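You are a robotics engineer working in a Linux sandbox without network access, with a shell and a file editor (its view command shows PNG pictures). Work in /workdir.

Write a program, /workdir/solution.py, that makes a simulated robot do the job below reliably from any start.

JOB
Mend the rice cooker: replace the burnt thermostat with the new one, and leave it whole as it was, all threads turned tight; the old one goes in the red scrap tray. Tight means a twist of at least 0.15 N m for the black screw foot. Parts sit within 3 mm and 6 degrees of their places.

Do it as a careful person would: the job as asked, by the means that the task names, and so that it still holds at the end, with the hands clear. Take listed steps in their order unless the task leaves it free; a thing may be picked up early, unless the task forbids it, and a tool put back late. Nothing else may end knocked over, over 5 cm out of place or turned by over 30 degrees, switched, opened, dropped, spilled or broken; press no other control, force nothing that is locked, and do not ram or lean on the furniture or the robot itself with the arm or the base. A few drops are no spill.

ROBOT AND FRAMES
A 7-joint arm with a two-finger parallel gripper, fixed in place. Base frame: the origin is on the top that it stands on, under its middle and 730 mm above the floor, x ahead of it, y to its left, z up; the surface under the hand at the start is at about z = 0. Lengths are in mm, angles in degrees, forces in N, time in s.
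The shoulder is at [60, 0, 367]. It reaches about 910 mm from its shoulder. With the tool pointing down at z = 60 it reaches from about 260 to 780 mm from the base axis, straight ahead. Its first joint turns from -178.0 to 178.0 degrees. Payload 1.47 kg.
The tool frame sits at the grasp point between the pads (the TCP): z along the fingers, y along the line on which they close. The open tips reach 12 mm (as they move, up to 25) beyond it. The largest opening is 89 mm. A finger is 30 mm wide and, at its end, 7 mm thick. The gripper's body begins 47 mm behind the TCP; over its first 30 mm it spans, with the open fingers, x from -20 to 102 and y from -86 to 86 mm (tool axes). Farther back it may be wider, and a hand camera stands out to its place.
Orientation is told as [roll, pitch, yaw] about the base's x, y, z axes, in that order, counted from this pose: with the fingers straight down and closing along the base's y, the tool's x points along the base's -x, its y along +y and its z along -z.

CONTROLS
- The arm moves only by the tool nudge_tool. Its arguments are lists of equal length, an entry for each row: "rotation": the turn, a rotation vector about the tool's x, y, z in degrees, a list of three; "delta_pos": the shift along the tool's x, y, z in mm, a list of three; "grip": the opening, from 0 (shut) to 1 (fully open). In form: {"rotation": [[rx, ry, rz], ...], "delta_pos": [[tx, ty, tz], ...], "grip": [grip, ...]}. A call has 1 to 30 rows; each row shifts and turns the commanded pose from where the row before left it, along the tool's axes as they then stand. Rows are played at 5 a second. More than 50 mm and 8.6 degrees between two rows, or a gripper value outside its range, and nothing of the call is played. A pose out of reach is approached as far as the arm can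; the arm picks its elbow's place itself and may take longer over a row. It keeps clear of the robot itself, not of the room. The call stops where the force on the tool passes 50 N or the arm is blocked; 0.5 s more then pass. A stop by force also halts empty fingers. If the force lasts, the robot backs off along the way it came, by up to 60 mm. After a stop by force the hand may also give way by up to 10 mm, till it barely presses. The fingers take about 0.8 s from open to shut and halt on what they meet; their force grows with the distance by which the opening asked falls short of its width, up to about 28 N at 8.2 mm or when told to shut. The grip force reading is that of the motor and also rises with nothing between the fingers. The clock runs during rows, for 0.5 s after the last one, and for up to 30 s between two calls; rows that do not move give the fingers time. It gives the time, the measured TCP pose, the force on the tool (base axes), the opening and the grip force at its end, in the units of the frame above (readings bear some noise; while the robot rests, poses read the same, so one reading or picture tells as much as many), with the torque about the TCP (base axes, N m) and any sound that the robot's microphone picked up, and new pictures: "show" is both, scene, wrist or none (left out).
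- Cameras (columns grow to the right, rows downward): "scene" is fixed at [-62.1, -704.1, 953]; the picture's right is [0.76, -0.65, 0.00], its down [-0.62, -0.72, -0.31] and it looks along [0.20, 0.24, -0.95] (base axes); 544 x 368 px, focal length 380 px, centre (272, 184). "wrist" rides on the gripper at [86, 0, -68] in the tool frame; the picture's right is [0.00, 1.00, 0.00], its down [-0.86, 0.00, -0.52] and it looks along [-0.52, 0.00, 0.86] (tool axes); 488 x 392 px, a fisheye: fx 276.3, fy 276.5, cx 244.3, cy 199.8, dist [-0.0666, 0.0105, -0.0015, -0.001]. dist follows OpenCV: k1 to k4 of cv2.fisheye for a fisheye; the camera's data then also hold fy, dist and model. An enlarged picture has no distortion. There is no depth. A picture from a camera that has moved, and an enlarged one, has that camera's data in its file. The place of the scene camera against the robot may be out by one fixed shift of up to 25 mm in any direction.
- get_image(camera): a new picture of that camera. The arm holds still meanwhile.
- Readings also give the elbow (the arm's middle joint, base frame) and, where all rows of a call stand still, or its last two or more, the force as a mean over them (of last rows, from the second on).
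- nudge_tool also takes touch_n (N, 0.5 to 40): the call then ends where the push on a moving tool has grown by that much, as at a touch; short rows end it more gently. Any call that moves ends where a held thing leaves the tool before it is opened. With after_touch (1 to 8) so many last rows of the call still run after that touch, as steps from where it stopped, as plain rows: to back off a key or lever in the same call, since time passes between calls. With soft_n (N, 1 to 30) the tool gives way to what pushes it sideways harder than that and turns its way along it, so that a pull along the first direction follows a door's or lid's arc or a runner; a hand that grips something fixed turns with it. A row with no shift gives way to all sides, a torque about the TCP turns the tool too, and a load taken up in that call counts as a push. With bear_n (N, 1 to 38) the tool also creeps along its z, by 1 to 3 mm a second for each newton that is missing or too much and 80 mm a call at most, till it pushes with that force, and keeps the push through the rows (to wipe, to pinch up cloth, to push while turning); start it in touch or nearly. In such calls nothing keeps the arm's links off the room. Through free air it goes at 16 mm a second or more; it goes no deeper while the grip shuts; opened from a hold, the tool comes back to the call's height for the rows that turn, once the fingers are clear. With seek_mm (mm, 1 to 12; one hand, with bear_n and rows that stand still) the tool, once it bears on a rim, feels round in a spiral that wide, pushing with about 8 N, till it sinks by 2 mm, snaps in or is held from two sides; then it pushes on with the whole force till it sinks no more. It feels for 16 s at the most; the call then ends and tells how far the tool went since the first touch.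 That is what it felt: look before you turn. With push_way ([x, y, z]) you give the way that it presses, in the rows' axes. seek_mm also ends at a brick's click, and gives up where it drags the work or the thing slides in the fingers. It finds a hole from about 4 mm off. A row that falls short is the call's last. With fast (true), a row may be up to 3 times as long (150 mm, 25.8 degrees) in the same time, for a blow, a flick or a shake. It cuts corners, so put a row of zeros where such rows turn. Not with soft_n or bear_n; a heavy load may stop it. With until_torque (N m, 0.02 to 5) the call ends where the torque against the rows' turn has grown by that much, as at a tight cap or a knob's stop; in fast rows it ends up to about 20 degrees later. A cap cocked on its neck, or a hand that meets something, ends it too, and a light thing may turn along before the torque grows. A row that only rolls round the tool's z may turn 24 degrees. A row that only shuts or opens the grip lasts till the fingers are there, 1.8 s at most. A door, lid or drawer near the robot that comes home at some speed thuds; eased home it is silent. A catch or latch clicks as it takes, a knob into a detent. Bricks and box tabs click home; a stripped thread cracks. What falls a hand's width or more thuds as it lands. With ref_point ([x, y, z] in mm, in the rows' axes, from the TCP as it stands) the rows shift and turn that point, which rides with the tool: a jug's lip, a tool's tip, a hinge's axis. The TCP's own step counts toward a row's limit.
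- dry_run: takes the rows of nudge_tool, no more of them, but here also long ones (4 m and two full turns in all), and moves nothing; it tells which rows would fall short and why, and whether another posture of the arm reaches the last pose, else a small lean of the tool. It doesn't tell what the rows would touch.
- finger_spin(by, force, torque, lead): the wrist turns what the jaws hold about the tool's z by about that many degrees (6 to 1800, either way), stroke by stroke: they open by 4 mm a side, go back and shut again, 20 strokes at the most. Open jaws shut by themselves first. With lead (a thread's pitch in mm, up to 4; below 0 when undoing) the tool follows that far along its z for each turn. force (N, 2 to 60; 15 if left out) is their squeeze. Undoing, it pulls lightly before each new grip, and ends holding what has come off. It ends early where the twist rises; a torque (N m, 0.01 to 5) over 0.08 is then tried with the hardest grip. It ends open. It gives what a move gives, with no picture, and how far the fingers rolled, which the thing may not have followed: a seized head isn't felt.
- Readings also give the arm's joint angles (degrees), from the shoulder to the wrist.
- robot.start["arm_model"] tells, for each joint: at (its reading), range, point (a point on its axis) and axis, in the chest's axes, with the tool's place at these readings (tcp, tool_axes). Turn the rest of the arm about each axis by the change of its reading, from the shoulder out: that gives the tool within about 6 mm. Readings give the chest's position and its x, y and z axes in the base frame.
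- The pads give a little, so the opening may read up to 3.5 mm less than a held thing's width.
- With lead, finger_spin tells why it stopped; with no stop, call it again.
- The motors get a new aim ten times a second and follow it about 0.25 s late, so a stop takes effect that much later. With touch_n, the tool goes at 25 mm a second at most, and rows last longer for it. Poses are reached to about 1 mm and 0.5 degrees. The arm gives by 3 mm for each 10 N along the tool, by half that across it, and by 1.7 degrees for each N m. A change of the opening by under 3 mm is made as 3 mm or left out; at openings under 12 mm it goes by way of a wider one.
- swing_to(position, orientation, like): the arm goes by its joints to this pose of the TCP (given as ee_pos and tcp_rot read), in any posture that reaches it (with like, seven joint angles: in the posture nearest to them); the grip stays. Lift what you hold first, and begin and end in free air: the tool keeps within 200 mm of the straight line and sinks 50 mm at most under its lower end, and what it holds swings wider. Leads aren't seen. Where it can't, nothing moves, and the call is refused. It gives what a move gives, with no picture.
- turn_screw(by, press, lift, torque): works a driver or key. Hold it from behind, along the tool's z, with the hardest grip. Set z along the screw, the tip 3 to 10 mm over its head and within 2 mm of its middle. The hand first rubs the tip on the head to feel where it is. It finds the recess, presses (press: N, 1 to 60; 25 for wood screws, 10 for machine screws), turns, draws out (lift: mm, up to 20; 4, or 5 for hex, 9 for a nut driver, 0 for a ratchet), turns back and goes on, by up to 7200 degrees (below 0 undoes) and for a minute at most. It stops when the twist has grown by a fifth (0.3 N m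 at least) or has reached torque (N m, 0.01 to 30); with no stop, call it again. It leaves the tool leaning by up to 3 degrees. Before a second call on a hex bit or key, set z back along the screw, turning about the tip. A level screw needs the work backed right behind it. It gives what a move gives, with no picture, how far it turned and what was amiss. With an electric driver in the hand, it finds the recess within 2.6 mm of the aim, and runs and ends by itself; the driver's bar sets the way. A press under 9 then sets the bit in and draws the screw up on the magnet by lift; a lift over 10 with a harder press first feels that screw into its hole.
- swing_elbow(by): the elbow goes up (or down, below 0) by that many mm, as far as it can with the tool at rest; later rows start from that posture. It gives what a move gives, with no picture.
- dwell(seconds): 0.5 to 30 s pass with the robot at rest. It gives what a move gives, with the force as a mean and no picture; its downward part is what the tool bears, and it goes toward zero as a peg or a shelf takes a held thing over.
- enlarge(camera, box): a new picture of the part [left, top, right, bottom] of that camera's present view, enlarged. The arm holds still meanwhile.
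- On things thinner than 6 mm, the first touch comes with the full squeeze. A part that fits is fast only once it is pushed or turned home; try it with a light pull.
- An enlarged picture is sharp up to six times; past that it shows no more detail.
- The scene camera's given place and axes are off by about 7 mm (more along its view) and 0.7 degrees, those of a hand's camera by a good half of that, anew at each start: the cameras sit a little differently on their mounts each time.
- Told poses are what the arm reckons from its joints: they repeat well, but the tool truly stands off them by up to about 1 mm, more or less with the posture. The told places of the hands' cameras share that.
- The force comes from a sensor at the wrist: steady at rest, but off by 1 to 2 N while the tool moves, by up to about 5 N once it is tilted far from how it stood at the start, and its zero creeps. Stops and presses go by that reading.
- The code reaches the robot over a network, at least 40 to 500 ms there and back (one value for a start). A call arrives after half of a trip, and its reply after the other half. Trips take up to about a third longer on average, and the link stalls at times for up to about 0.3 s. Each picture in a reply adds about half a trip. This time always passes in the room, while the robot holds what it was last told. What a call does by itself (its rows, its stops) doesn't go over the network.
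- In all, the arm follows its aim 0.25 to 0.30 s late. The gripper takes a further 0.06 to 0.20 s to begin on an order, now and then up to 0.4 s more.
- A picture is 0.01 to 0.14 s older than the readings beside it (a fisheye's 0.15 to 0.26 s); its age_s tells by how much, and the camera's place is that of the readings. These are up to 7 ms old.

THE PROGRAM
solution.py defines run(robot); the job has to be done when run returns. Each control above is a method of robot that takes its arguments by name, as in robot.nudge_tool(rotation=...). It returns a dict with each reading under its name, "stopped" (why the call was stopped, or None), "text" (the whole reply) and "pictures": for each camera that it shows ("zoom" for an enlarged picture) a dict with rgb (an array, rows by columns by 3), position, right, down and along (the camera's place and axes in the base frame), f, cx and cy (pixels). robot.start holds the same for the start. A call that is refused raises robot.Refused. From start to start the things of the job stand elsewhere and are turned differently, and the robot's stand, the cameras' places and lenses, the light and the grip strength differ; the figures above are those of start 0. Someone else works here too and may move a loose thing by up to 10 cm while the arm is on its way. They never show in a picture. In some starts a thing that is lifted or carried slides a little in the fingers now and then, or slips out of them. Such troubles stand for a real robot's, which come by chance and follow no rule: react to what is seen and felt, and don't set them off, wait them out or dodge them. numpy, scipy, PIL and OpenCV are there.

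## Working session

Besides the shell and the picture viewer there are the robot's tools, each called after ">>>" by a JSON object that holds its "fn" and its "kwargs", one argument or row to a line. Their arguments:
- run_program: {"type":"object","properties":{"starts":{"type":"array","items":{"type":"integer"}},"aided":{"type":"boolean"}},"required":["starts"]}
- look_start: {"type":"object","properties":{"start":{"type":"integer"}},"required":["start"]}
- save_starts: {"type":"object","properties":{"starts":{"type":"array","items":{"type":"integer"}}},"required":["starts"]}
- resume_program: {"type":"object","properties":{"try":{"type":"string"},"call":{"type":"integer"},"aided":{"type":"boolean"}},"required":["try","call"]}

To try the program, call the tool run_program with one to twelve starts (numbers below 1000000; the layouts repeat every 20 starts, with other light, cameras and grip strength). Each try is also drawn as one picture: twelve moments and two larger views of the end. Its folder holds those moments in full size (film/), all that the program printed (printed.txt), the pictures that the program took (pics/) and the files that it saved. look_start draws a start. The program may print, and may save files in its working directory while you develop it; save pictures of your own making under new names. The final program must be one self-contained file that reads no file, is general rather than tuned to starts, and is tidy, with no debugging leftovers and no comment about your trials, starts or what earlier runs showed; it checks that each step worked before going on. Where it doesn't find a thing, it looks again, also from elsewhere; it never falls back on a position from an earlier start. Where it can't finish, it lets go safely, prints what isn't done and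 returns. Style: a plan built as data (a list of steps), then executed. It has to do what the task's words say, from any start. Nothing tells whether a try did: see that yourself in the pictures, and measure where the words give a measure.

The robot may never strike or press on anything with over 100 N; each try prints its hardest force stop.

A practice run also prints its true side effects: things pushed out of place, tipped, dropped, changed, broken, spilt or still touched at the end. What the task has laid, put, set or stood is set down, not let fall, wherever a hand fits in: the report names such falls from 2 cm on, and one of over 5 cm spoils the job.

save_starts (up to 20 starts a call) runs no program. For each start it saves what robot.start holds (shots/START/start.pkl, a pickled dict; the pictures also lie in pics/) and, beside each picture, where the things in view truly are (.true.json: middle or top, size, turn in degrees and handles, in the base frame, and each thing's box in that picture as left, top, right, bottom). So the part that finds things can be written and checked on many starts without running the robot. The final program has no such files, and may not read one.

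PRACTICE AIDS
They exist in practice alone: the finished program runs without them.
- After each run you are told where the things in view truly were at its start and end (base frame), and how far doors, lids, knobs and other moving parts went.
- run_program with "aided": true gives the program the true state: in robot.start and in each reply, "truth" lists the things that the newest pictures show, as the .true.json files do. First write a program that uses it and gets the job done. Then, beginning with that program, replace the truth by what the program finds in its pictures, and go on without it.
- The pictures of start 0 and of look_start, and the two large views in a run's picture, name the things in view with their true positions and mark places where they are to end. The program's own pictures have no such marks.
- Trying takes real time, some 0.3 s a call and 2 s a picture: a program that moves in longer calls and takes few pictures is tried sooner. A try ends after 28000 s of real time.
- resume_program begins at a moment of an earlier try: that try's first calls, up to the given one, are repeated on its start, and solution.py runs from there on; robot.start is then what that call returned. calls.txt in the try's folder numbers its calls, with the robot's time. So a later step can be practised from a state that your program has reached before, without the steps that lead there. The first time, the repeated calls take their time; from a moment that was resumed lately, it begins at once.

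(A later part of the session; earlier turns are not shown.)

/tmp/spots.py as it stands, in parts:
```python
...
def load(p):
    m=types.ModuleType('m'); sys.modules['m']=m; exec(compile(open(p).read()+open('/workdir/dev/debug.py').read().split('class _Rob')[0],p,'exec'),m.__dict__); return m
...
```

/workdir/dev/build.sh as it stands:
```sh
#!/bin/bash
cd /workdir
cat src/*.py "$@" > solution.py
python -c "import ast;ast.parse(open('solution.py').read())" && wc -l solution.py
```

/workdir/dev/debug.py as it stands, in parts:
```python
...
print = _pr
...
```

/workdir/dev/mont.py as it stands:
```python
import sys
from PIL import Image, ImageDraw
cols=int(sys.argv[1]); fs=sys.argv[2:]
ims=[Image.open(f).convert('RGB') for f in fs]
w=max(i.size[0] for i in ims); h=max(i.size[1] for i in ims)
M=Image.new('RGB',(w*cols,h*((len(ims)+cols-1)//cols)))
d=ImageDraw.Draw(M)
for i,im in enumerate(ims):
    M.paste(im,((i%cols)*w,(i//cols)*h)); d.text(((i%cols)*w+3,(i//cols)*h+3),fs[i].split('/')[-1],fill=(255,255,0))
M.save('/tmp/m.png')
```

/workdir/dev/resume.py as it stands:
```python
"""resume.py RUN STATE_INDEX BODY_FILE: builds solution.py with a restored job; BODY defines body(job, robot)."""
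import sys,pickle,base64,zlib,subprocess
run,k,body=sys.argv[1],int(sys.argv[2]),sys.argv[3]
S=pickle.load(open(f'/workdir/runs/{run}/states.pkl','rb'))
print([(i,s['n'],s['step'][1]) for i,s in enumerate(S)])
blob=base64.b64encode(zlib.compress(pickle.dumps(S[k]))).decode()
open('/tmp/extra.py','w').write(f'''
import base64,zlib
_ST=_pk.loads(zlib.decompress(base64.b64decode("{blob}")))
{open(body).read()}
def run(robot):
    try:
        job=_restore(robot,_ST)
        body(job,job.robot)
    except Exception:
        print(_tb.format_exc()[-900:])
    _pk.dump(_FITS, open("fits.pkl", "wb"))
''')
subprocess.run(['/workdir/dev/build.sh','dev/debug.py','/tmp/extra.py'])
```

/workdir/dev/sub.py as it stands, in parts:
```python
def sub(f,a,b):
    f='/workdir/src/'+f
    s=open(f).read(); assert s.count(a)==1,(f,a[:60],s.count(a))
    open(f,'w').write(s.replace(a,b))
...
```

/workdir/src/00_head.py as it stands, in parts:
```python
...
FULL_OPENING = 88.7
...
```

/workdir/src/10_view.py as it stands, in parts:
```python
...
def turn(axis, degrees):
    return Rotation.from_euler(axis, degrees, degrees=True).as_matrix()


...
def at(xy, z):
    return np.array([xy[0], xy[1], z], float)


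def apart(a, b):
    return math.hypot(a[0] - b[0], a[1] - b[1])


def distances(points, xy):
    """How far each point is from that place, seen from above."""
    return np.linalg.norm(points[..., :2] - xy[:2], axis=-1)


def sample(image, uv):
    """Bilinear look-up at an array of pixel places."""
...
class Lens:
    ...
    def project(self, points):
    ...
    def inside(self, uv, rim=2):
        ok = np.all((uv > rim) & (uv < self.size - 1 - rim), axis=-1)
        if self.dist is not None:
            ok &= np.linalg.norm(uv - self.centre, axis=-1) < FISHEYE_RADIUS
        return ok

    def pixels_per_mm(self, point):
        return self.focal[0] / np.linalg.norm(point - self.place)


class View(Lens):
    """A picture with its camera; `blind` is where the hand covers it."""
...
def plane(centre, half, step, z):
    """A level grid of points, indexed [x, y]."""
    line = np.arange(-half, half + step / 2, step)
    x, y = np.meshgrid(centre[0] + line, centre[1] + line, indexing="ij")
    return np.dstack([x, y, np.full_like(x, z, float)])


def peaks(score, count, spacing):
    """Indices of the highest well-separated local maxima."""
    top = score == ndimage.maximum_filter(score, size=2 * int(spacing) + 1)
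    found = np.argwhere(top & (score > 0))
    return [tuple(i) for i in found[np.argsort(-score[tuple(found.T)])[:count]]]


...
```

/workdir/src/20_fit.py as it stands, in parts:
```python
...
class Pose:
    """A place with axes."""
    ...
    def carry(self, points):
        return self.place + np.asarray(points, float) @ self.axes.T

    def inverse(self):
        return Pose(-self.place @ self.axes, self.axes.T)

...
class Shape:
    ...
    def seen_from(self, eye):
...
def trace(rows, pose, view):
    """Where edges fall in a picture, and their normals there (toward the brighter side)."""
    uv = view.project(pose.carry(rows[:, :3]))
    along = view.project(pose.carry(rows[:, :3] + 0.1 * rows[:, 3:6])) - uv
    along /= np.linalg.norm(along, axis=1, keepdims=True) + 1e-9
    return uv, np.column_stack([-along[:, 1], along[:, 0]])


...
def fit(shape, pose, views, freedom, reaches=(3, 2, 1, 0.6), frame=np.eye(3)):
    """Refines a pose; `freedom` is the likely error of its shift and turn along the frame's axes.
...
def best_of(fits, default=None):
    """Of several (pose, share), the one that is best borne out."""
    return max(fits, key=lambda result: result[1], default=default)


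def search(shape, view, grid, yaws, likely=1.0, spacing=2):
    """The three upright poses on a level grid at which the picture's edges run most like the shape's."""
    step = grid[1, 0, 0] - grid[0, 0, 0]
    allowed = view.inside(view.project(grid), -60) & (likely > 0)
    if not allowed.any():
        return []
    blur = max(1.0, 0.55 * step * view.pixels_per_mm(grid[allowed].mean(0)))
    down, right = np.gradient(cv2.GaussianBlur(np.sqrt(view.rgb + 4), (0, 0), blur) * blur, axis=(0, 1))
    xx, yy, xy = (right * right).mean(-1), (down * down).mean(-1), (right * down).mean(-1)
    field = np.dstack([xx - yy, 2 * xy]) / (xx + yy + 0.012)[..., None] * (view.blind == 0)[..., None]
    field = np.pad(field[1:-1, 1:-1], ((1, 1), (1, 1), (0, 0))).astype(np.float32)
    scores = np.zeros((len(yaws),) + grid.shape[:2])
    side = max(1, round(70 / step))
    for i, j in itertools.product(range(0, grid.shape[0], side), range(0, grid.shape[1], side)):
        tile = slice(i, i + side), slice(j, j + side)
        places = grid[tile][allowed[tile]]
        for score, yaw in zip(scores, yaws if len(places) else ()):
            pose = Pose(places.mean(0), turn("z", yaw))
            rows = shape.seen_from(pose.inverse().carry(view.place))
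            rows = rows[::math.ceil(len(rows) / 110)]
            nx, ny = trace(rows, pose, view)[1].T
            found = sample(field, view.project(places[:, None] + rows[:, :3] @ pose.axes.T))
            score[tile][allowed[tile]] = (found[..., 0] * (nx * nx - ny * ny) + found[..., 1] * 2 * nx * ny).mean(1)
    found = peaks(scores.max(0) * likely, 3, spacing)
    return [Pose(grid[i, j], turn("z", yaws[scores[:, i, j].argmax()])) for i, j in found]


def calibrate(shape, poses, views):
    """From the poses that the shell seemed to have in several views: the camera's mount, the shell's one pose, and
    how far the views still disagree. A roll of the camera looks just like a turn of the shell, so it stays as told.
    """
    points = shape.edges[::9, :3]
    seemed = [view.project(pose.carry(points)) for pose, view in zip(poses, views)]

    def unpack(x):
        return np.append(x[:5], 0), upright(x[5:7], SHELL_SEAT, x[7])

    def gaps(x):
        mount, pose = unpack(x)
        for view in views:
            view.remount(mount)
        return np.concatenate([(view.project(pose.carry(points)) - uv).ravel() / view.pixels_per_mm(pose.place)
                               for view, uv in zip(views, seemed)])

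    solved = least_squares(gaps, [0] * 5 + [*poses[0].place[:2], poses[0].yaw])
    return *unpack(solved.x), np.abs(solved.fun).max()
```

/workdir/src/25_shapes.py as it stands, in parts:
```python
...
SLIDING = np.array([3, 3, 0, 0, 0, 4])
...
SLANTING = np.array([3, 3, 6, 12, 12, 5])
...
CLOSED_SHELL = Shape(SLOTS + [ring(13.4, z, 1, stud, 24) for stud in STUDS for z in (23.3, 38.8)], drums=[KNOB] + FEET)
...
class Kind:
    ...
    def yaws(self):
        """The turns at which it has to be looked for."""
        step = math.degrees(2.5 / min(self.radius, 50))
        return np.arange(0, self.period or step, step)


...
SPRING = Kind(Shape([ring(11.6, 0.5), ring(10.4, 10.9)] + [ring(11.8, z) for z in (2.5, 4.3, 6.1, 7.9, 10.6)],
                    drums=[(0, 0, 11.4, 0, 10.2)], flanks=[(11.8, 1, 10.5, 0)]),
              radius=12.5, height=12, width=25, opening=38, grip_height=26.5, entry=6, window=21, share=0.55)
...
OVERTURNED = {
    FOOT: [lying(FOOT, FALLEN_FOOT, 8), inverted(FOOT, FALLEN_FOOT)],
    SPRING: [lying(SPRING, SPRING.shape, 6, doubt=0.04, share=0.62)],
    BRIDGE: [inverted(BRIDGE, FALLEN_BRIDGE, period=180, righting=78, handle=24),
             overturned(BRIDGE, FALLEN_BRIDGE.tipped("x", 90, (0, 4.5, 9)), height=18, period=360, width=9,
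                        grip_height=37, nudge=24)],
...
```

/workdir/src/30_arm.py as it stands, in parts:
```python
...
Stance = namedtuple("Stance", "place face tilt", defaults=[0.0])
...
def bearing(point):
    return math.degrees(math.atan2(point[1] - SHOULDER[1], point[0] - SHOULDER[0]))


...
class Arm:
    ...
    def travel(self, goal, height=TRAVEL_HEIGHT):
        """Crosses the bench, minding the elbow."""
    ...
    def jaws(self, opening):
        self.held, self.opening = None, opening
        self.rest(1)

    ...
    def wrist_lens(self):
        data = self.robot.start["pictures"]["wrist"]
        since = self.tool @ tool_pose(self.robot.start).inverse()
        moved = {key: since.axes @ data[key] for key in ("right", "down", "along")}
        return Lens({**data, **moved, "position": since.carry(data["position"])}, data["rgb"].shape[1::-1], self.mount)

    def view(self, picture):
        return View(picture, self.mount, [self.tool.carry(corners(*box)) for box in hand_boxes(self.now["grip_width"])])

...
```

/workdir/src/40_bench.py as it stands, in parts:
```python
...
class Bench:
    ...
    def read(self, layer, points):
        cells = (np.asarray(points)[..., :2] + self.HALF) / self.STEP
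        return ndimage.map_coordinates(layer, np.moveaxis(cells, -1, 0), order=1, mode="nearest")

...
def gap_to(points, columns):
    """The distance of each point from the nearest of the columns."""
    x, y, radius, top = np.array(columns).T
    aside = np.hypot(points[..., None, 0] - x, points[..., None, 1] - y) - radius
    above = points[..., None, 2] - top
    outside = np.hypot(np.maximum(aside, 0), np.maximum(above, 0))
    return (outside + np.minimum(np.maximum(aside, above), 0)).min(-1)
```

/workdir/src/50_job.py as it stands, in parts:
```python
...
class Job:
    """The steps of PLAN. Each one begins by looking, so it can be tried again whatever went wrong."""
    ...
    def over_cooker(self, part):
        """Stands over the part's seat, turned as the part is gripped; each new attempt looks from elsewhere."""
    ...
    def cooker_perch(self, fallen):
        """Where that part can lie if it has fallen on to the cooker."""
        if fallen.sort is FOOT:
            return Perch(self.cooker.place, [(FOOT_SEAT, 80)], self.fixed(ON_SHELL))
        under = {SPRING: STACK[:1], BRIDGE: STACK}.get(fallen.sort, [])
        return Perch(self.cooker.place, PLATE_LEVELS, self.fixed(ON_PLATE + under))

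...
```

View /tmp/m.png

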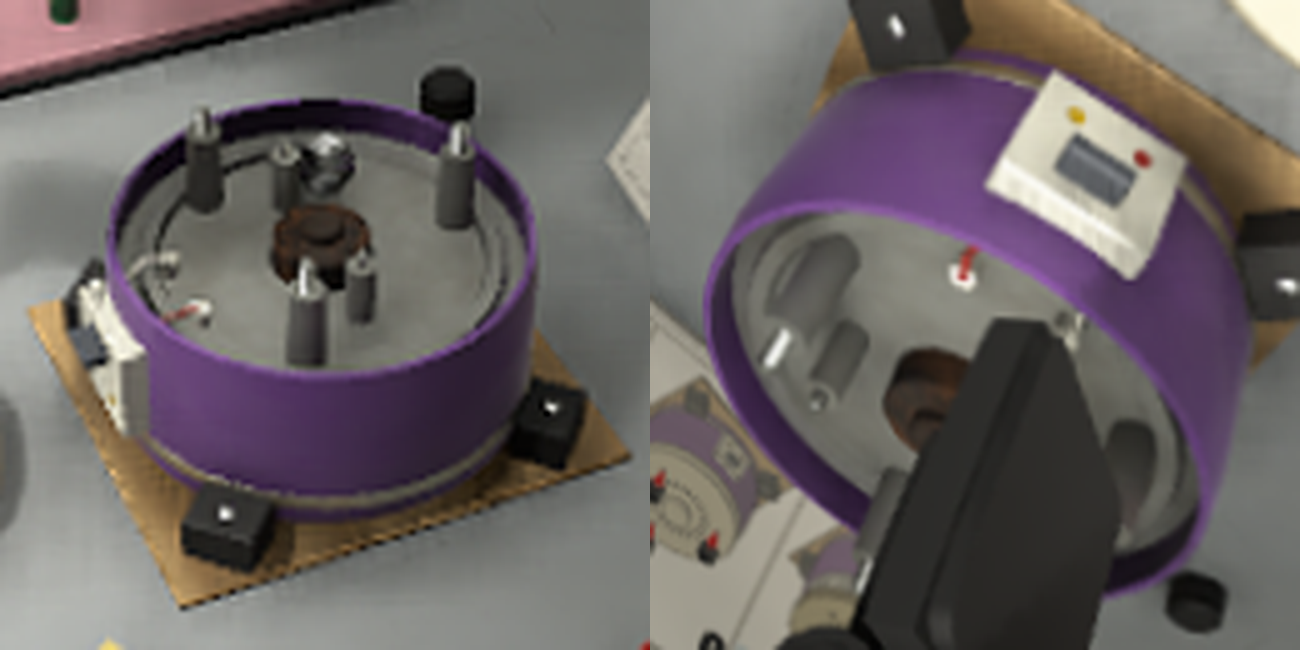

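```bash
cd /workdir && sed -n 394,402p runs/044_start243/calls.txt | tr '\n' ';'; cat > /tmp/b.py <<'E'
def body(job, robot):
    arm, part = job.arm, job.parts["spring"]
    job.over_cooker(part)
    arm.jaws(FULL_OPENING)
    views = []
    for roll in (50, 0, -50, -110):
        arm.travel(Stance(at(job.cooker.place, 220), bearing(job.cooker.place) - roll))
        lens = arm.wrist_lens()
        half = float(np.clip(90 * lens.pixels_per_mm(job.cooker.place), 42, 170))
        middle = np.clip(lens.project(job.cooker.place), half, lens.size - half)
        r = robot.enlarge(camera="wrist", box=[int(v) for v in (*(middle - half), *(middle + half))])
        views.append(r["pictures"]["zoom"])
    print([t for t in r["truth"] if "spring" in t["name"]])
    _pk.dump((views, arm.mount, job.cooker.place, job.cooker.axes), open("views.pkl", "wb"))
E
python dev/resume.py 044_start243 1 /tmp/b.py
```

```text
394 773.4 s nudge_tool;395 774.1 s nudge_tool;396 775.1 s nudge_tool;397 776.4 s nudge_tool;398 777.4 s nudge_tool;399 778.4 s nudge_tool;400 779.8 s nudge_tool;401 780.1 s enlarge;402 780.5 s enlarge;1899 solution.py
[(0, 1, 'bridge'), (1, 115, 'spring')]
```

>>> {"fn": "resume_program", "kwargs": {
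  "try": "044_start243",
  "call": 398,
  "aided": true
}}

```text
start 243: the program ran to its end; ended at 796 s after 14 calls; force stops 0; side effects: none; picture: runs/045_start243/film.png
truly, at the start (base frame, mm): new thermostat middle [579.0, -288.0, 14.0], turned 42.0 degrees; cream base shell middle [493.0, -115.0, 107.0], turned -45.0 degrees; black screw foot middle [535.0, -73.0, 121.0], turned -45.0 degrees; black screw foot middle [508.0, -173.0, 121.0], turned -45.0 degrees; black screw foot middle [435.0, -100.0, 121.0], turned -45.0 degrees; scrap tray top [710.0, -263.0, 4.0], turned 173.0 degrees; red scrap tray middle [710.0, -263.0, 13.0], turned 173.0 degrees
truly, at the end (base frame, mm): 
[]
```

```bash
cd /workdir && ls runs/045_start243/pics | tr '\n' ' '; python dev/mont.py 2 $(ls runs/045_start243/pics/*zoom.png | tail -4)
```

```text
452_wrist.json 452_wrist.png 455_zoom.json 455_zoom.png 459_zoom.json 459_zoom.png 461_zoom.json 461_zoom.png 463_zoom.json 463_zoom.png 465_zoom.json 465_zoom.png 
```

View /tmp/m.png

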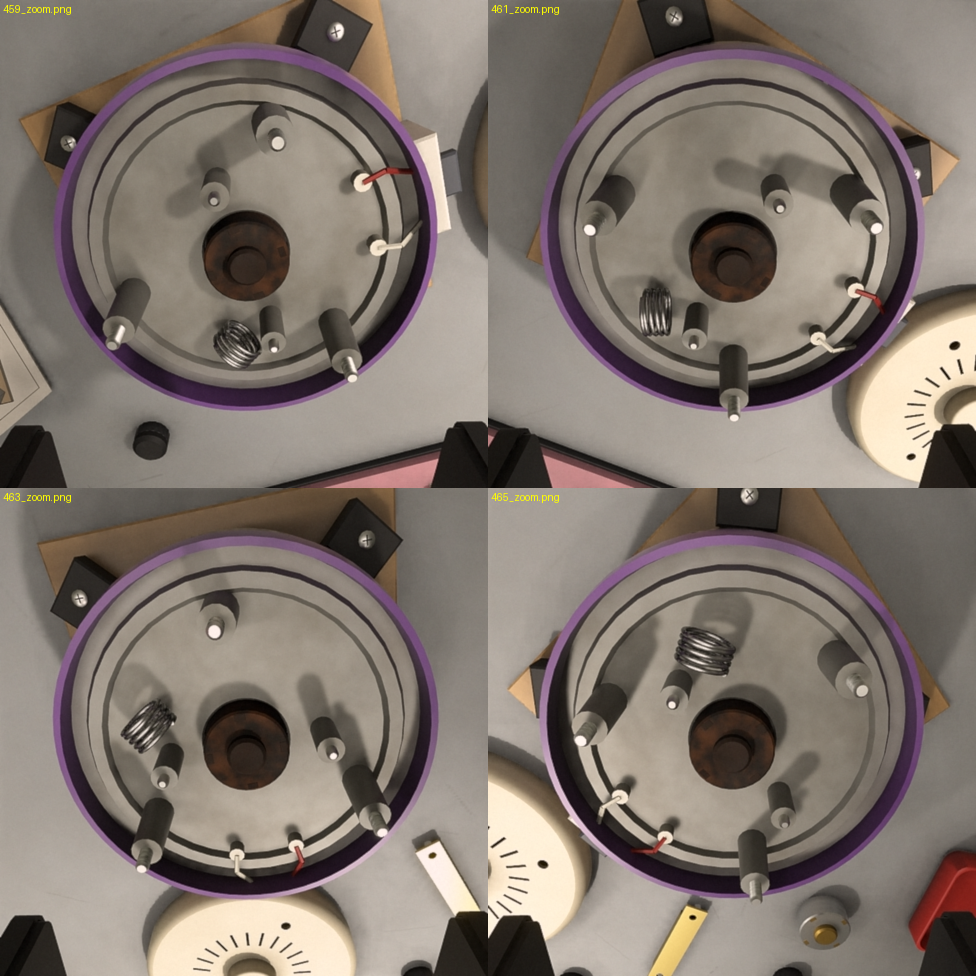

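```bash
cd /workdir && cat src/10_view.py | sed -n 1,101p; cat > /tmp/t.py <<'E'
import pickle,glob,numpy as np,cv2
exec(''.join(open(f).read() for f in sorted(glob.glob('/workdir/src/*.py'))))
pics,mount,p,a=pickle.load(open('/workdir/runs/045_start243/views.pkl','rb'))
V=[View(x,mount,[]) for x in pics]; cooker=Pose(p,a)
K=OVERTURNED[SPRING][0]
job=Job(type('R',(),dict(start=dict(ee_pos=[0,0,0],tcp_rot=[0,0,0])))); job.cooker=cooker
perch=job.cooker_perch(job.parts['spring'])
for i,v in enumerate(V):
    grid=plane(cooker.place,80,2,72); free=(distances(grid,cooker.place)<80)&(gap_to(grid,perch.uprights)>0)
    for s in search(K.shape,v,grid,K.yaws,free):
        r=[fit(K.shape,s,vs,fr) for vs in ([v],[V[0],V[2]]) for fr in (SLIDING,SLANTING)]
        print(i,s.place.round(),round(s.yaw),[(x.place.round(1).tolist(),round(x.yaw),round(x.lean),round(sh,2)) for x,sh in r])
E
python /tmp/t.py
```

```text
# ---------------------------------------------------------------- geometry


def turn(axis, degrees):
    return Rotation.from_euler(axis, degrees, degrees=True).as_matrix()


def heading(degrees):
    return np.array([math.cos(math.radians(degrees)), math.sin(math.radians(degrees)), 0.0])


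def wrap(angle, period=360.0):
    return (angle + period / 2) % period - period / 2


def at(xy, z):
    return np.array([xy[0], xy[1], z], float)


def apart(a, b):
    return math.hypot(a[0] - b[0], a[1] - b[1])


def distances(points, xy):
    """How far each point is from that place, seen from above."""
    return np.linalg.norm(points[..., :2] - xy[:2], axis=-1)


def sample(image, uv):
    """Bilinear look-up at an array of pixel places."""
    flat = np.clip(uv.reshape(-1, 2), -1e4, 1e4).astype(np.float32)
    count = len(flat)
    flat = np.concatenate([flat, np.zeros((-count % 1024, 2), np.float32)]).reshape(-1, 1024, 2)
    out = cv2.remap(image, flat, None, cv2.INTER_LINEAR, borderMode=cv2.BORDER_REPLICATE)
    return out.reshape(flat.shape[0] * 1024, -1)[:count].reshape(uv.shape[:-1] + image.shape[2:])


class Lens:
    """A camera at one place: maps base-frame points to pixels."""

    def __init__(self, data, size, mount=None):
        self.told_place = np.array(data["position"], float)
        self.told_axes = np.array([data["right"], data["down"], data["along"]], float).T
        self.focal = np.array([data["f"], data.get("fy", data["f"])])
        self.centre = np.array([data["cx"], data["cy"]]) - 0.5
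        self.dist = data.get("dist") if data.get("model") == "fisheye" else None
        self.size = np.array(size)
        self.remount(np.zeros(6) if mount is None else mount)

    def remount(self, mount):
        """Corrects the told pose by a shift (mm) and a turn (degrees) in the camera's axes."""
        self.place = self.told_place + self.told_axes @ mount[:3]
        self.axes = self.told_axes @ Rotation.from_rotvec(mount[3:], degrees=True).as_matrix()

    def project(self, points):
        q = (points - self.place) @ self.axes
        if self.dist is None:
            scale = 1 / np.maximum(q[..., 2], 1e-3)
        else:
            off = np.maximum(np.hypot(q[..., 0], q[..., 1]), 1e-9)
            angle = np.minimum(np.arctan2(off, q[..., 2]), 1.5)
            scale = angle * np.polyval([*self.dist[::-1], 1], angle ** 2) / off
        return q[..., :2] * scale[..., None] * self.focal + self.centre

    def inside(self, uv, rim=2):
        ok = np.all((uv > rim) & (uv < self.size - 1 - rim), axis=-1)
        if self.dist is not None:
            ok &= np.linalg.norm(uv - self.centre, axis=-1) < FISHEYE_RADIUS
        return ok

    def pixels_per_mm(self, point):
        return self.focal[0] / np.linalg.norm(point - self.place)


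class View(Lens):
    """A picture with its camera; `blind` is where the hand covers it."""

    def __init__(self, picture, mount=None, hand=()):
        self.rgb = np.asarray(picture["rgb"], np.float32)[..., :3]
        super().__init__(picture, self.rgb.shape[1::-1], mount)
        self.blind = np.zeros(self.rgb.shape[:2], np.uint8)
        for corners in hand:
            outline = cv2.convexHull(np.clip(self.project(corners), -4000, 4000).astype(np.int32))
            cv2.fillConvexPoly(self.blind, outline, 255)
        self.smooth = cv2.GaussianBlur(self.rgb, (0, 0), 1.0)
        self.tone = np.sqrt(self.smooth + 4)
        self.grain = 3 * float(np.median(np.sqrt((np.diff(self.tone, axis=1) ** 2).mean(-1)))) + 0.01

    def slack(self, point):
        """How many pixels an edge may lie off its shape."""
        return max(0.8, 0.3 * self.pixels_per_mm(point))

    def sees(self, uv):
        return self.inside(uv) & (sample(self.blind, uv) == 0)

    def flatten(self, grid):
        """The colours of a grid of base-frame points, and which of them are in sight."""
        uv = self.project(grid)
        return sample(self.smooth, uv), self.sees(uv)


0 [ 553. -153.   72.] -29 [([552.9, -152.9, 72.0], -30, 0, 0.33), ([553.6, -152.0, 63.9], -29, 4, 0.37), ([552.1, -154.4, 72.0], -30, 0, 0.29), ([553.0, -153.0, 74.7], -30, 1, 0.31)]
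0 [ 563. -153.   72.] 155 [([563.0, -153.3, 72.0], 155, 0, 0.36), ([562.8, -152.5, 67.7], 155, 3, 0.42), ([562.8, -153.7, 72.0], 155, 0, 0.32), ([562.2, -153.2, 72.9], 156, 2, 0.34)]
0 [ 555. -147.   72.] 155 [([555.4, -147.2, 72.0], 154, 0, 0.25), ([556.2, -145.9, 59.9], 154, 3, 0.42), ([554.9, -148.0, 72.0], 154, 0, 0.26), ([555.6, -147.7, 68.3], 154, 2, 0.32)]
1 [561. -73.  72.] -143 [([560.6, -74.8, 72.0], -144, 0, 0.38), ([560.9, -73.6, 75.6], -144, 5, 0.39), ([560.8, -73.5, 72.0], -144, 0, 0.25), ([560.2, -73.7, 70.4], -144, 2, 0.28)]
1 [561. -95.  72.] 21 [([560.4, -95.2, 72.0], 18, 0, 0.41), ([560.3, -94.8, 61.1], 18, 4, 0.39), ([561.0, -95.8, 72.0], 15, 0, 0.29), ([560.8, -95.3, 70.5], 16, 1, 0.32)]
1 [563. -83.  72.] -153 [([563.5, -82.4, 72.0], -154, 0, 0.3), ([563.9, -80.6, 62.1], -153, 6, 0.41), ([563.1, -82.1, 72.0], -150, 0, 0.22), ([564.9, -81.8, 71.8], -155, 6, 0.24)]
2 [509. -37.  72.] -102 [([509.0, -37.9, 72.0], -98, 0, 0.51), ([508.8, -37.8, 71.9], -98, 1, 0.51), ([509.0, -37.8, 72.0], -98, 0, 0.37), ([508.9, -37.8, 72.5], -98, 2, 0.39)]
2 [517. -39.  72.] -102 [([516.6, -39.3, 72.0], -104, 0, 0.41), ([516.9, -40.0, 71.1], -104, 2, 0.52), ([517.1, -39.4, 72.0], -104, 0, 0.32), ([517.0, -40.0, 71.6], -104, 2, 0.37)]
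2 [ 573. -115.   72.] 176 [([572.6, -114.0, 72.0], 179, 0, 0.37), ([573.1, -113.5, 79.4], 177, 6, 0.4), ([572.6, -113.6, 72.0], 178, 0, 0.29), ([573.3, -114.6, 73.0], 176, 3, 0.31)]
3 [427. -71.  72.] -29 [([428.2, -71.5, 72.0], -31, 0, 0.41), ([427.4, -71.2, 73.7], -30, 3, 0.5), ([427.2, -71.6, 72.0], -27, 0, 0.25), ([426.2, -70.4, 71.5], -29, 6, 0.31)]
3 [433. -81.  72.] 155 [([432.7, -81.4, 72.0], 155, 0, 0.35), ([431.8, -82.7, 59.8], 157, 8, 0.34), ([432.8, -82.3, 72.0], 153, 0, 0.27), ([434.3, -82.1, 69.4], 154, 5, 0.26)]
3 [433. -75.  72.] -29 [([433.7, -75.6, 72.0], -29, 0, 0.27), ([433.7, -74.7, 80.2], -31, 6, 0.35), ([432.7, -74.9, 72.0], -31, 0, 0.23), ([431.4, -74.1, 72.2], -29, 10, 0.29)]
```

```bash
cd /workdir && cat > /tmp/t.py <<'E'
import pickle,glob,numpy as np,cv2,time
src=''.join(open(f).read() for f in sorted(glob.glob('/workdir/src/*.py')))
exec(src.replace('peaks(scores.max(0) * likely, 3, spacing)','peaks(scores.max(0) * likely, 60, spacing); globals()["SC"]=scores.max(0)*likely'))
pics,mount,p,a=pickle.load(open('/workdir/runs/045_start243/views.pkl','rb'))
V=[View(x,mount,[]) for x in pics]; cooker=Pose(p,a)
K=OVERTURNED[SPRING][0]
job=Job(type('R',(),dict(start=dict(ee_pos=[0,0,0],tcp_rot=[0,0,0])))); job.cooker=cooker
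perch=job.cooker_perch(job.parts['spring'])
ims=[];best=None
for i,v in enumerate(V):
    grid=plane(cooker.place,80,2,72); free=(distances(grid,cooker.place)<80)&(gap_to(grid,perch.uprights)>0)
    t=time.time(); S=search(K.shape,v,grid,K.yaws,free); print('t',time.time()-t,SC.max())
    for n,s in enumerate(S):
        if apart(s.place,(479.5,-76.7))>10: continue
        t=time.time()
        r=[fit(K.shape,s,vs,fr) for vs in ([v],[V[0],V[2]],V) for fr in (SLIDING,SLANTING)]
        print(i,n,s.place.round(),round(s.yaw),[(x.place.round(1).tolist(),round(x.yaw),round(x.lean),round(sh,2)) for x,sh in r],round(time.time()-t,2))
        for x in r[4:]:
            if best is None or x[1]>best[1]: best=x
for v in V:
    c=v.project(best[0].carry([0,0,12])).astype(int); z=5
    im=cv2.resize(v.rgb[c[1]-40:c[1]+40,c[0]-40:c[0]+40].astype(np.uint8),None,fx=z,fy=z,interpolation=cv2.INTER_CUBIC); raw=im.copy()
    rows=K.shape.seen_from(best[0].inverse().carry(v.place))
    for u in v.project(best[0].carry(rows[:,:3])): cv2.circle(im,tuple(((u-c+40.5)*z).astype(int).tolist()),2,(255,0,0),-1)
    ims.append(np.vstack([raw,im]))
cv2.imwrite('/tmp/m.png',np.hstack(ims)[...,::-1])
E
python /tmp/t.py
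```

```text
t 1.3940436840057373 0.7017794403995667
t 1.461244821548462 0.7093476108844367
1 41 [481. -71.  72.] 10 [([480.4, -70.6, 72.0], 16, 0, 0.48), ([482.2, -70.4, 71.6], 14, 6, 0.44), ([480.5, -70.3, 72.0], 10, 0, 0.4), ([479.9, -70.2, 71.8], 12, 3, 0.39), ([480.6, -70.3, 72.0], 14, 0, 0.37), ([480.8, -71.5, 73.5], 14, 2, 0.35)] 0.12
1 52 [479. -83.  72.] 72 [([479.5, -83.5, 72.0], 74, 0, 0.33), ([479.5, -82.8, 71.4], 73, 2, 0.31), ([478.9, -82.8, 72.0], 74, 0, 0.35), ([478.3, -83.8, 70.4], 74, 4, 0.34), ([479.3, -83.0, 72.0], 73, 0, 0.31), ([479.5, -83.9, 70.1], 73, 3, 0.31)] 0.11
t 1.4395582675933838 0.7663801360729028
t 1.2000713348388672 0.7392114789548309
3 43 [481. -83.  72.] -29 [([480.8, -82.9, 72.0], -33, 0, 0.33), ([479.5, -82.5, 71.4], -32, 4, 0.34), ([481.2, -83.0, 72.0], -31, 0, 0.34), ([481.3, -83.6, 69.9], -31, 3, 0.36), ([481.0, -83.1, 72.0], -32, 0, 0.33), ([481.1, -84.0, 70.0], -30, 3, 0.33)] 0.11
3 48 [479. -71.  72.] 72 [([478.1, -71.1, 72.0], 74, 0, 0.65), ([477.6, -71.7, 68.8], 74, 1, 0.65), ([478.5, -71.1, 72.0], 75, 0, 0.65), ([478.2, -71.1, 71.2], 75, 0, 0.68), ([478.3, -71.3, 72.0], 74, 0, 0.62), ([478.1, -71.3, 71.2], 74, 0, 0.67)] 0.11
```

View /tmp/m.png

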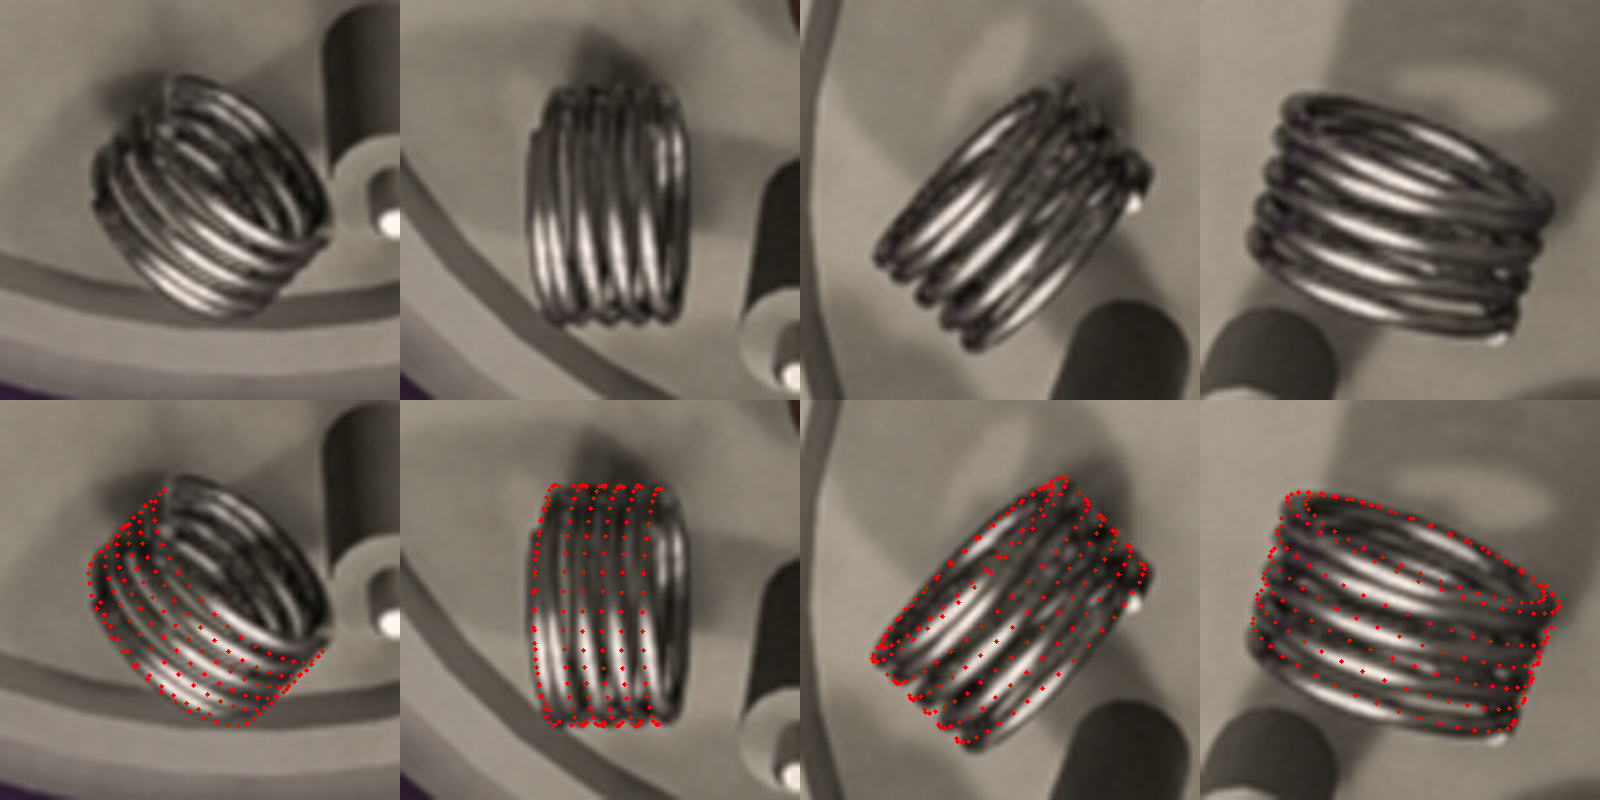

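```bash
cd /workdir && cat > /tmp/t.py <<'E'
import pickle,glob,numpy as np,cv2,time
src=''.join(open(f).read() for f in sorted(glob.glob('/workdir/src/*.py')))
exec(src.replace('peaks(scores.max(0) * likely, 3, spacing)','peaks(scores.max(0) * likely, 40, spacing); globals()["SC"]=scores.max(0)*likely'))
pics,mount,p,a=pickle.load(open('/workdir/runs/045_start243/views.pkl','rb'))
V=[View(x,mount,[]) for x in pics]; cooker=Pose(p,a)
K=OVERTURNED[SPRING][0]
job=Job(type('R',(),dict(start=dict(ee_pos=[0,0,0],tcp_rot=[0,0,0])))); job.cooker=cooker
perch=job.cooker_perch(job.parts['spring'])
ims=[]
for step in (1.0,):
  for i,v in enumerate(V):
    grid=plane(cooker.place,80,step,72); free=(distances(grid,cooker.place)<80)&(gap_to(grid,perch.uprights)>0)
    t=time.time(); S=search(K.shape,v,grid,K.yaws,free,round(6/step)); print('t',round(time.time()-t,1),SC.max().round(2),len(S))
    ims.append(cv2.resize(np.clip(SC*300,0,255).astype(np.uint8),(400,400)))
    t=time.time(); top=0
    for n,s in enumerate(S):
        r=[fit(K.shape,s,[V[0],V[2]],fr) for fr in (SLIDING,SLANTING)]
        if apart(s.place,(478.2,-71.5))>8: top=max(top,r[0][1],r[1][1]); continue
        ij=np.round((s.place[:2]-grid[0,0,:2])/step).astype(int)
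        print(step,i,n,SC[tuple(ij)].round(2),s.place.round(),round(s.yaw),[(x.place.round(1).tolist(),round(x.yaw),round(x.lean),round(sh,2)) for x,sh in r])
    print('  best false',round(top,2),round(time.time()-t,1))
cv2.imwrite('/tmp/m.png',np.hstack(ims))
E
python /tmp/t.py
```

```text
t 5.7 0.63 40
1.0 0 6 0.44 [478. -69.  72.] 103 [([477.4, -69.4, 72.0], 104, 0, 0.51), ([477.4, -69.2, 71.7], 105, 1, 0.51)]
  best false 0.43 2.5
t 5.5 0.63 40
1.0 1 22 0.36 [483. -74.  72.] -112 [([482.1, -74.2, 72.0], -111, 0, 0.5), ([483.0, -72.2, 71.0], -112, 6, 0.54)]
  best false 0.43 2.0
t 5.3 0.71 40
1.0 2 18 0.39 [479. -69.  72.] 83 [([478.7, -69.5, 72.0], 84, 0, 0.56), ([479.2, -70.4, 71.1], 83, 5, 0.63)]
  best false 0.47 2.1
t 4.9 0.65 40
1.0 3 6 0.47 [478. -71.  72.] 72 [([478.5, -71.4, 72.0], 73, 0, 0.64), ([477.8, -71.0, 71.3], 75, 2, 0.68)]
  best false 0.43 1.8
```

```bash
cd /workdir && cp -r src /tmp/src_v9 && python - <<'E'
exec(open('/workdir/dev/sub.py').read())
s=open('src/20_fit.py').read()
a=s.index('def search('); b=s.index('def calibrate(')
s=s[:a]+'''def agreement(shape, view, grid, yaws, allowed):
    """How much a picture's edges run like the shape's, for each yaw and each allowed place of a level grid."""
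    step, scores = grid[1, 0, 0] - grid[0, 0, 0], np.zeros((len(yaws),) + grid.shape[:2])
    allowed = allowed & view.inside(view.project(grid), -60)
    if not allowed.any():
        return scores
    blur = max(1.0, 0.55 * step * view.pixels_per_mm(grid[allowed].mean(0)))
    down, right = np.gradient(cv2.GaussianBlur(np.sqrt(view.rgb + 4), (0, 0), blur) * blur, axis=(0, 1))
    xx, yy, xy = (right * right).mean(-1), (down * down).mean(-1), (right * down).mean(-1)
    field = np.dstack([xx - yy, 2 * xy]) / (xx + yy + 0.012)[..., None] * (view.blind == 0)[..., None]
    field = np.pad(field[1:-1, 1:-1], ((1, 1), (1, 1), (0, 0))).astype(np.float32)
    side = max(1, round(70 / step))
    for i, j in itertools.product(range(0, grid.shape[0], side), range(0, grid.shape[1], side)):
        tile = slice(i, i + side), slice(j, j + side)
        places = grid[tile][allowed[tile]]
        for score, yaw in zip(scores, yaws if len(places) else ()):
            pose = Pose(places.mean(0), turn("z", yaw))
            rows = shape.seen_from(pose.inverse().carry(view.place))
            rows = rows[::math.ceil(len(rows) / 110)]
            nx, ny = trace(rows, pose, view)[1].T
            found = sample(field, view.project(places[:, None] + rows[:, :3] @ pose.axes.T))
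            score[tile][allowed[tile]] = (found[..., 0] * (nx * nx - ny * ny) + found[..., 1] * 2 * nx * ny).mean(1)
    return scores


def search(shape, views, grid, yaws, likely=1.0, spacing=2, count=3):
    """The upright poses on a level grid that agree best with the pictures."""
    scores = sum(agreement(shape, view, grid, yaws, likely > 0) for view in views)
    found = peaks(scores.max(0) * likely, count, spacing)
    return [Pose(grid[i, j], turn("z", yaws[scores[:, i, j].argmax()])) for i, j in found]


'''+s[b:]
open('src/20_fit.py','w').write(s)
import re
for f in ('25_shapes.py','50_job.py'):
    s=open('src/'+f).read()
    s,n=re.subn(r'search\((kind\.shape|CLOSED_SHELL), view,',r'search(\1, [view],',s); print(f,n)
    open('src/'+f,'w').write(s)
E
grep -n "search(" src/*.py | cut -c1-200
cat > /tmp/t.py <<'E'
import pickle,glob,numpy as np,cv2,time
exec(''.join(open(f).read() for f in sorted(glob.glob('/workdir/src/*.py'))))
pics,mount,p,a=pickle.load(open('/workdir/runs/045_start243/views.pkl','rb'))
V=[View(x,mount,[]) for x in pics]; cooker=Pose(p,a)
K=OVERTURNED[SPRING][0]
job=Job(type('R',(),dict(start=dict(ee_pos=[0,0,0],tcp_rot=[0,0,0])))); job.cooker=cooker
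perch=job.cooker_perch(job.parts['spring'])
for step in (2.0,1.5,1.0):
  for vs in ((0,2),(1,3),(0,1,2),(0,2,3)):
    W=[V[i] for i in vs]
    grid=plane(cooker.place,80,step,72); free=(distances(grid,cooker.place)<80)&(gap_to(grid,perch.uprights)>0)
    t=time.time(); S=search(K.shape,W,grid,K.yaws,free,round(5/step),30); top=0; out=[]
    for n,s in enumerate(S):
        r=best_of(fit(K.shape,s,W,fr) for fr in (SLIDING,SLANTING))
        if apart(s.place,(478.2,-71.5))>8: top=max(top,r[1]); continue
        out.append((n,r[0].place.round(1).tolist(),round(r[0].yaw),round(r[1],2)))
    print(step,vs,out,'best false',round(top,2),round(time.time()-t,1))
E
python /tmp/t.py
```

```text
25_shapes.py 1
50_job.py 3
src/20_fit.py:187:def search(shape, views, grid, yaws, likely=1.0, spacing=2, count=3):
src/25_shapes.py:182:    starts = search(kind.shape, [view], plane(guess.place, spread, 1.5, guess.place[2]), guess.yaw + kind.yaws)
src/50_job.py:59:                     for start in search(kind.shape, [view], grid, kind.yaws, free) for freedom in (SLIDING, SLANTING)]
src/50_job.py:80:                   for guess in search(kind.shape, [view], grid, yaws, could_be * likely, 4))
src/50_job.py:581:            starts = search(CLOSED_SHELL, [view], plane(guess.place, 18 if poses else 48, 1.5, SHELL_SEAT),
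2.0 (0, 2) [] best false 0.44 4.2
2.0 (1, 3) [] best false 0.38 4.3
2.0 (0, 1, 2) [] best false 0.38 5.6
2.0 (0, 2, 3) [] best false 0.4 5.3
1.5 (0, 2) [(29, [483.1, -70.5, 68.6], 85, 0.43)] best false 0.43 5.1
1.5 (1, 3) [] best false 0.42 5.1
1.5 (0, 1, 2) [] best false 0.41 8.9
1.5 (0, 2, 3) [] best false 0.4 8.4
1.0 (0, 2) [(10, [479.3, -70.4, 72.7], 80, 0.61)] best false 0.43 12.8
1.0 (1, 3) [(14, [477.3, -73.3, 71.0], -103, 0.67)] best false 0.44 18.0
1.0 (0, 1, 2) [] best false 0.39 22.9
1.0 (0, 2, 3) [(3, [477.5, -71.0, 71.3], 74, 0.68)] best false 0.39 16.3
```

```bash
cd /workdir && cat > /tmp/t.py <<'E'
import pickle,glob,numpy as np,cv2,time
exec(''.join(open(f).read() for f in sorted(glob.glob('/workdir/src/*.py'))))
pics,mount,p,a=pickle.load(open('/workdir/runs/045_start243/views.pkl','rb'))
V=[View(x,mount,[]) for x in pics]; cooker=Pose(p,a)
K=OVERTURNED[SPRING][0]
job=Job(type('R',(),dict(start=dict(ee_pos=[0,0,0],tcp_rot=[0,0,0])))); job.cooker=cooker
perch=job.cooker_perch(job.parts['spring'])
def ripple(view, points):
    scale=view.pixels_per_mm(points.mean((0,1)))
    grey=view.tone.mean(-1)
    fine=np.abs(grey-cv2.GaussianBlur(grey,(0,0),0.8*scale))
    return sample(cv2.GaussianBlur(np.minimum(fine,0.4),(0,0),3.5*scale),view.project(points))
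ims=[]
for vs in ((0,2),(1,3),(0,1,2)):
    W=[V[i] for i in vs]
    grid=plane(cooker.place,80,1,72); free=(distances(grid,cooker.place)<80)&(gap_to(grid,perch.uprights)>0)
    r=np.min([ripple(v,grid+[0,0,12.5]) for v in W],0)
    ims.append(cv2.resize(np.clip(r*800,0,255).astype(np.uint8),(400,400)))
    print(vs,[(grid[i].round().tolist(),r[i].round(2)) for i in peaks(r*free,5,8)])
    t=time.time()
    ok=free&(r>0.75*(r*free).max())
    S=search(K.shape,W,grid,K.yaws,ok,1,6)
    print('   ',[(x.place.round(1).tolist(),round(x.yaw),round(s,2)) for x,s in (best_of(fit(K.shape,s,W,fr) for fr in (SLIDING,SLANTING)) for s in S)],round(time.time()-t,1))
cv2.imwrite('/tmp/m.png',np.hstack(ims))
E
python /tmp/t.py
```

```text
(0, 2) [([473.0, -70.0, 72.0], np.float32(0.33)), ([464.0, -172.0, 72.0], np.float32(0.32)), ([442.0, -150.0, 72.0], np.float32(0.29)), ([431.0, -128.0, 72.0], np.float32(0.27)), ([438.0, -87.0, 72.0], np.float32(0.24))]
    [([479.3, -70.4, 72.7], 80, 0.61), ([431.6, -118.6, 72.0], 177, 0.3), ([429.9, -121.6, 71.9], -166, 0.35), ([449.2, -164.5, 70.7], -137, 0.42), ([429.7, -121.4, 72.0], -173, 0.35), ([432.0, -114.4, 73.7], 156, 0.29)] 0.8
(1, 3) [([473.0, -71.0, 72.0], np.float32(0.33)), ([464.0, -169.0, 72.0], np.float32(0.32)), ([434.0, -137.0, 72.0], np.float32(0.3)), ([444.0, -156.0, 72.0], np.float32(0.3)), ([434.0, -153.0, 72.0], np.float32(0.3))]
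    [([477.3, -73.3, 71.0], -103, 0.67), ([447.1, -168.4, 71.9], 50, 0.38), ([430.9, -124.7, 72.0], -159, 0.31), ([478.6, -70.0, 71.0], -102, 0.66), ([452.4, -157.9, 70.2], -144, 0.32), ([428.3, -118.3, 72.0], 165, 0.35)] 1.0
(0, 1, 2) [([473.0, -70.0, 72.0], np.float32(0.33)), ([464.0, -171.0, 72.0], np.float32(0.31)), ([442.0, -150.0, 72.0], np.float32(0.29)), ([431.0, -128.0, 72.0], np.float32(0.27)), ([438.0, -87.0, 72.0], np.float32(0.24))]
    [([430.1, -118.4, 72.5], 177, 0.33), ([478.2, -70.2, 71.4], 84, 0.59), ([449.2, -165.2, 70.1], -137, 0.41), ([478.3, -73.7, 71.5], -101, 0.69), ([430.1, -121.5, 71.9], -167, 0.34), ([470.5, -64.2, 72.0], 143, 0.29)] 0.8
```

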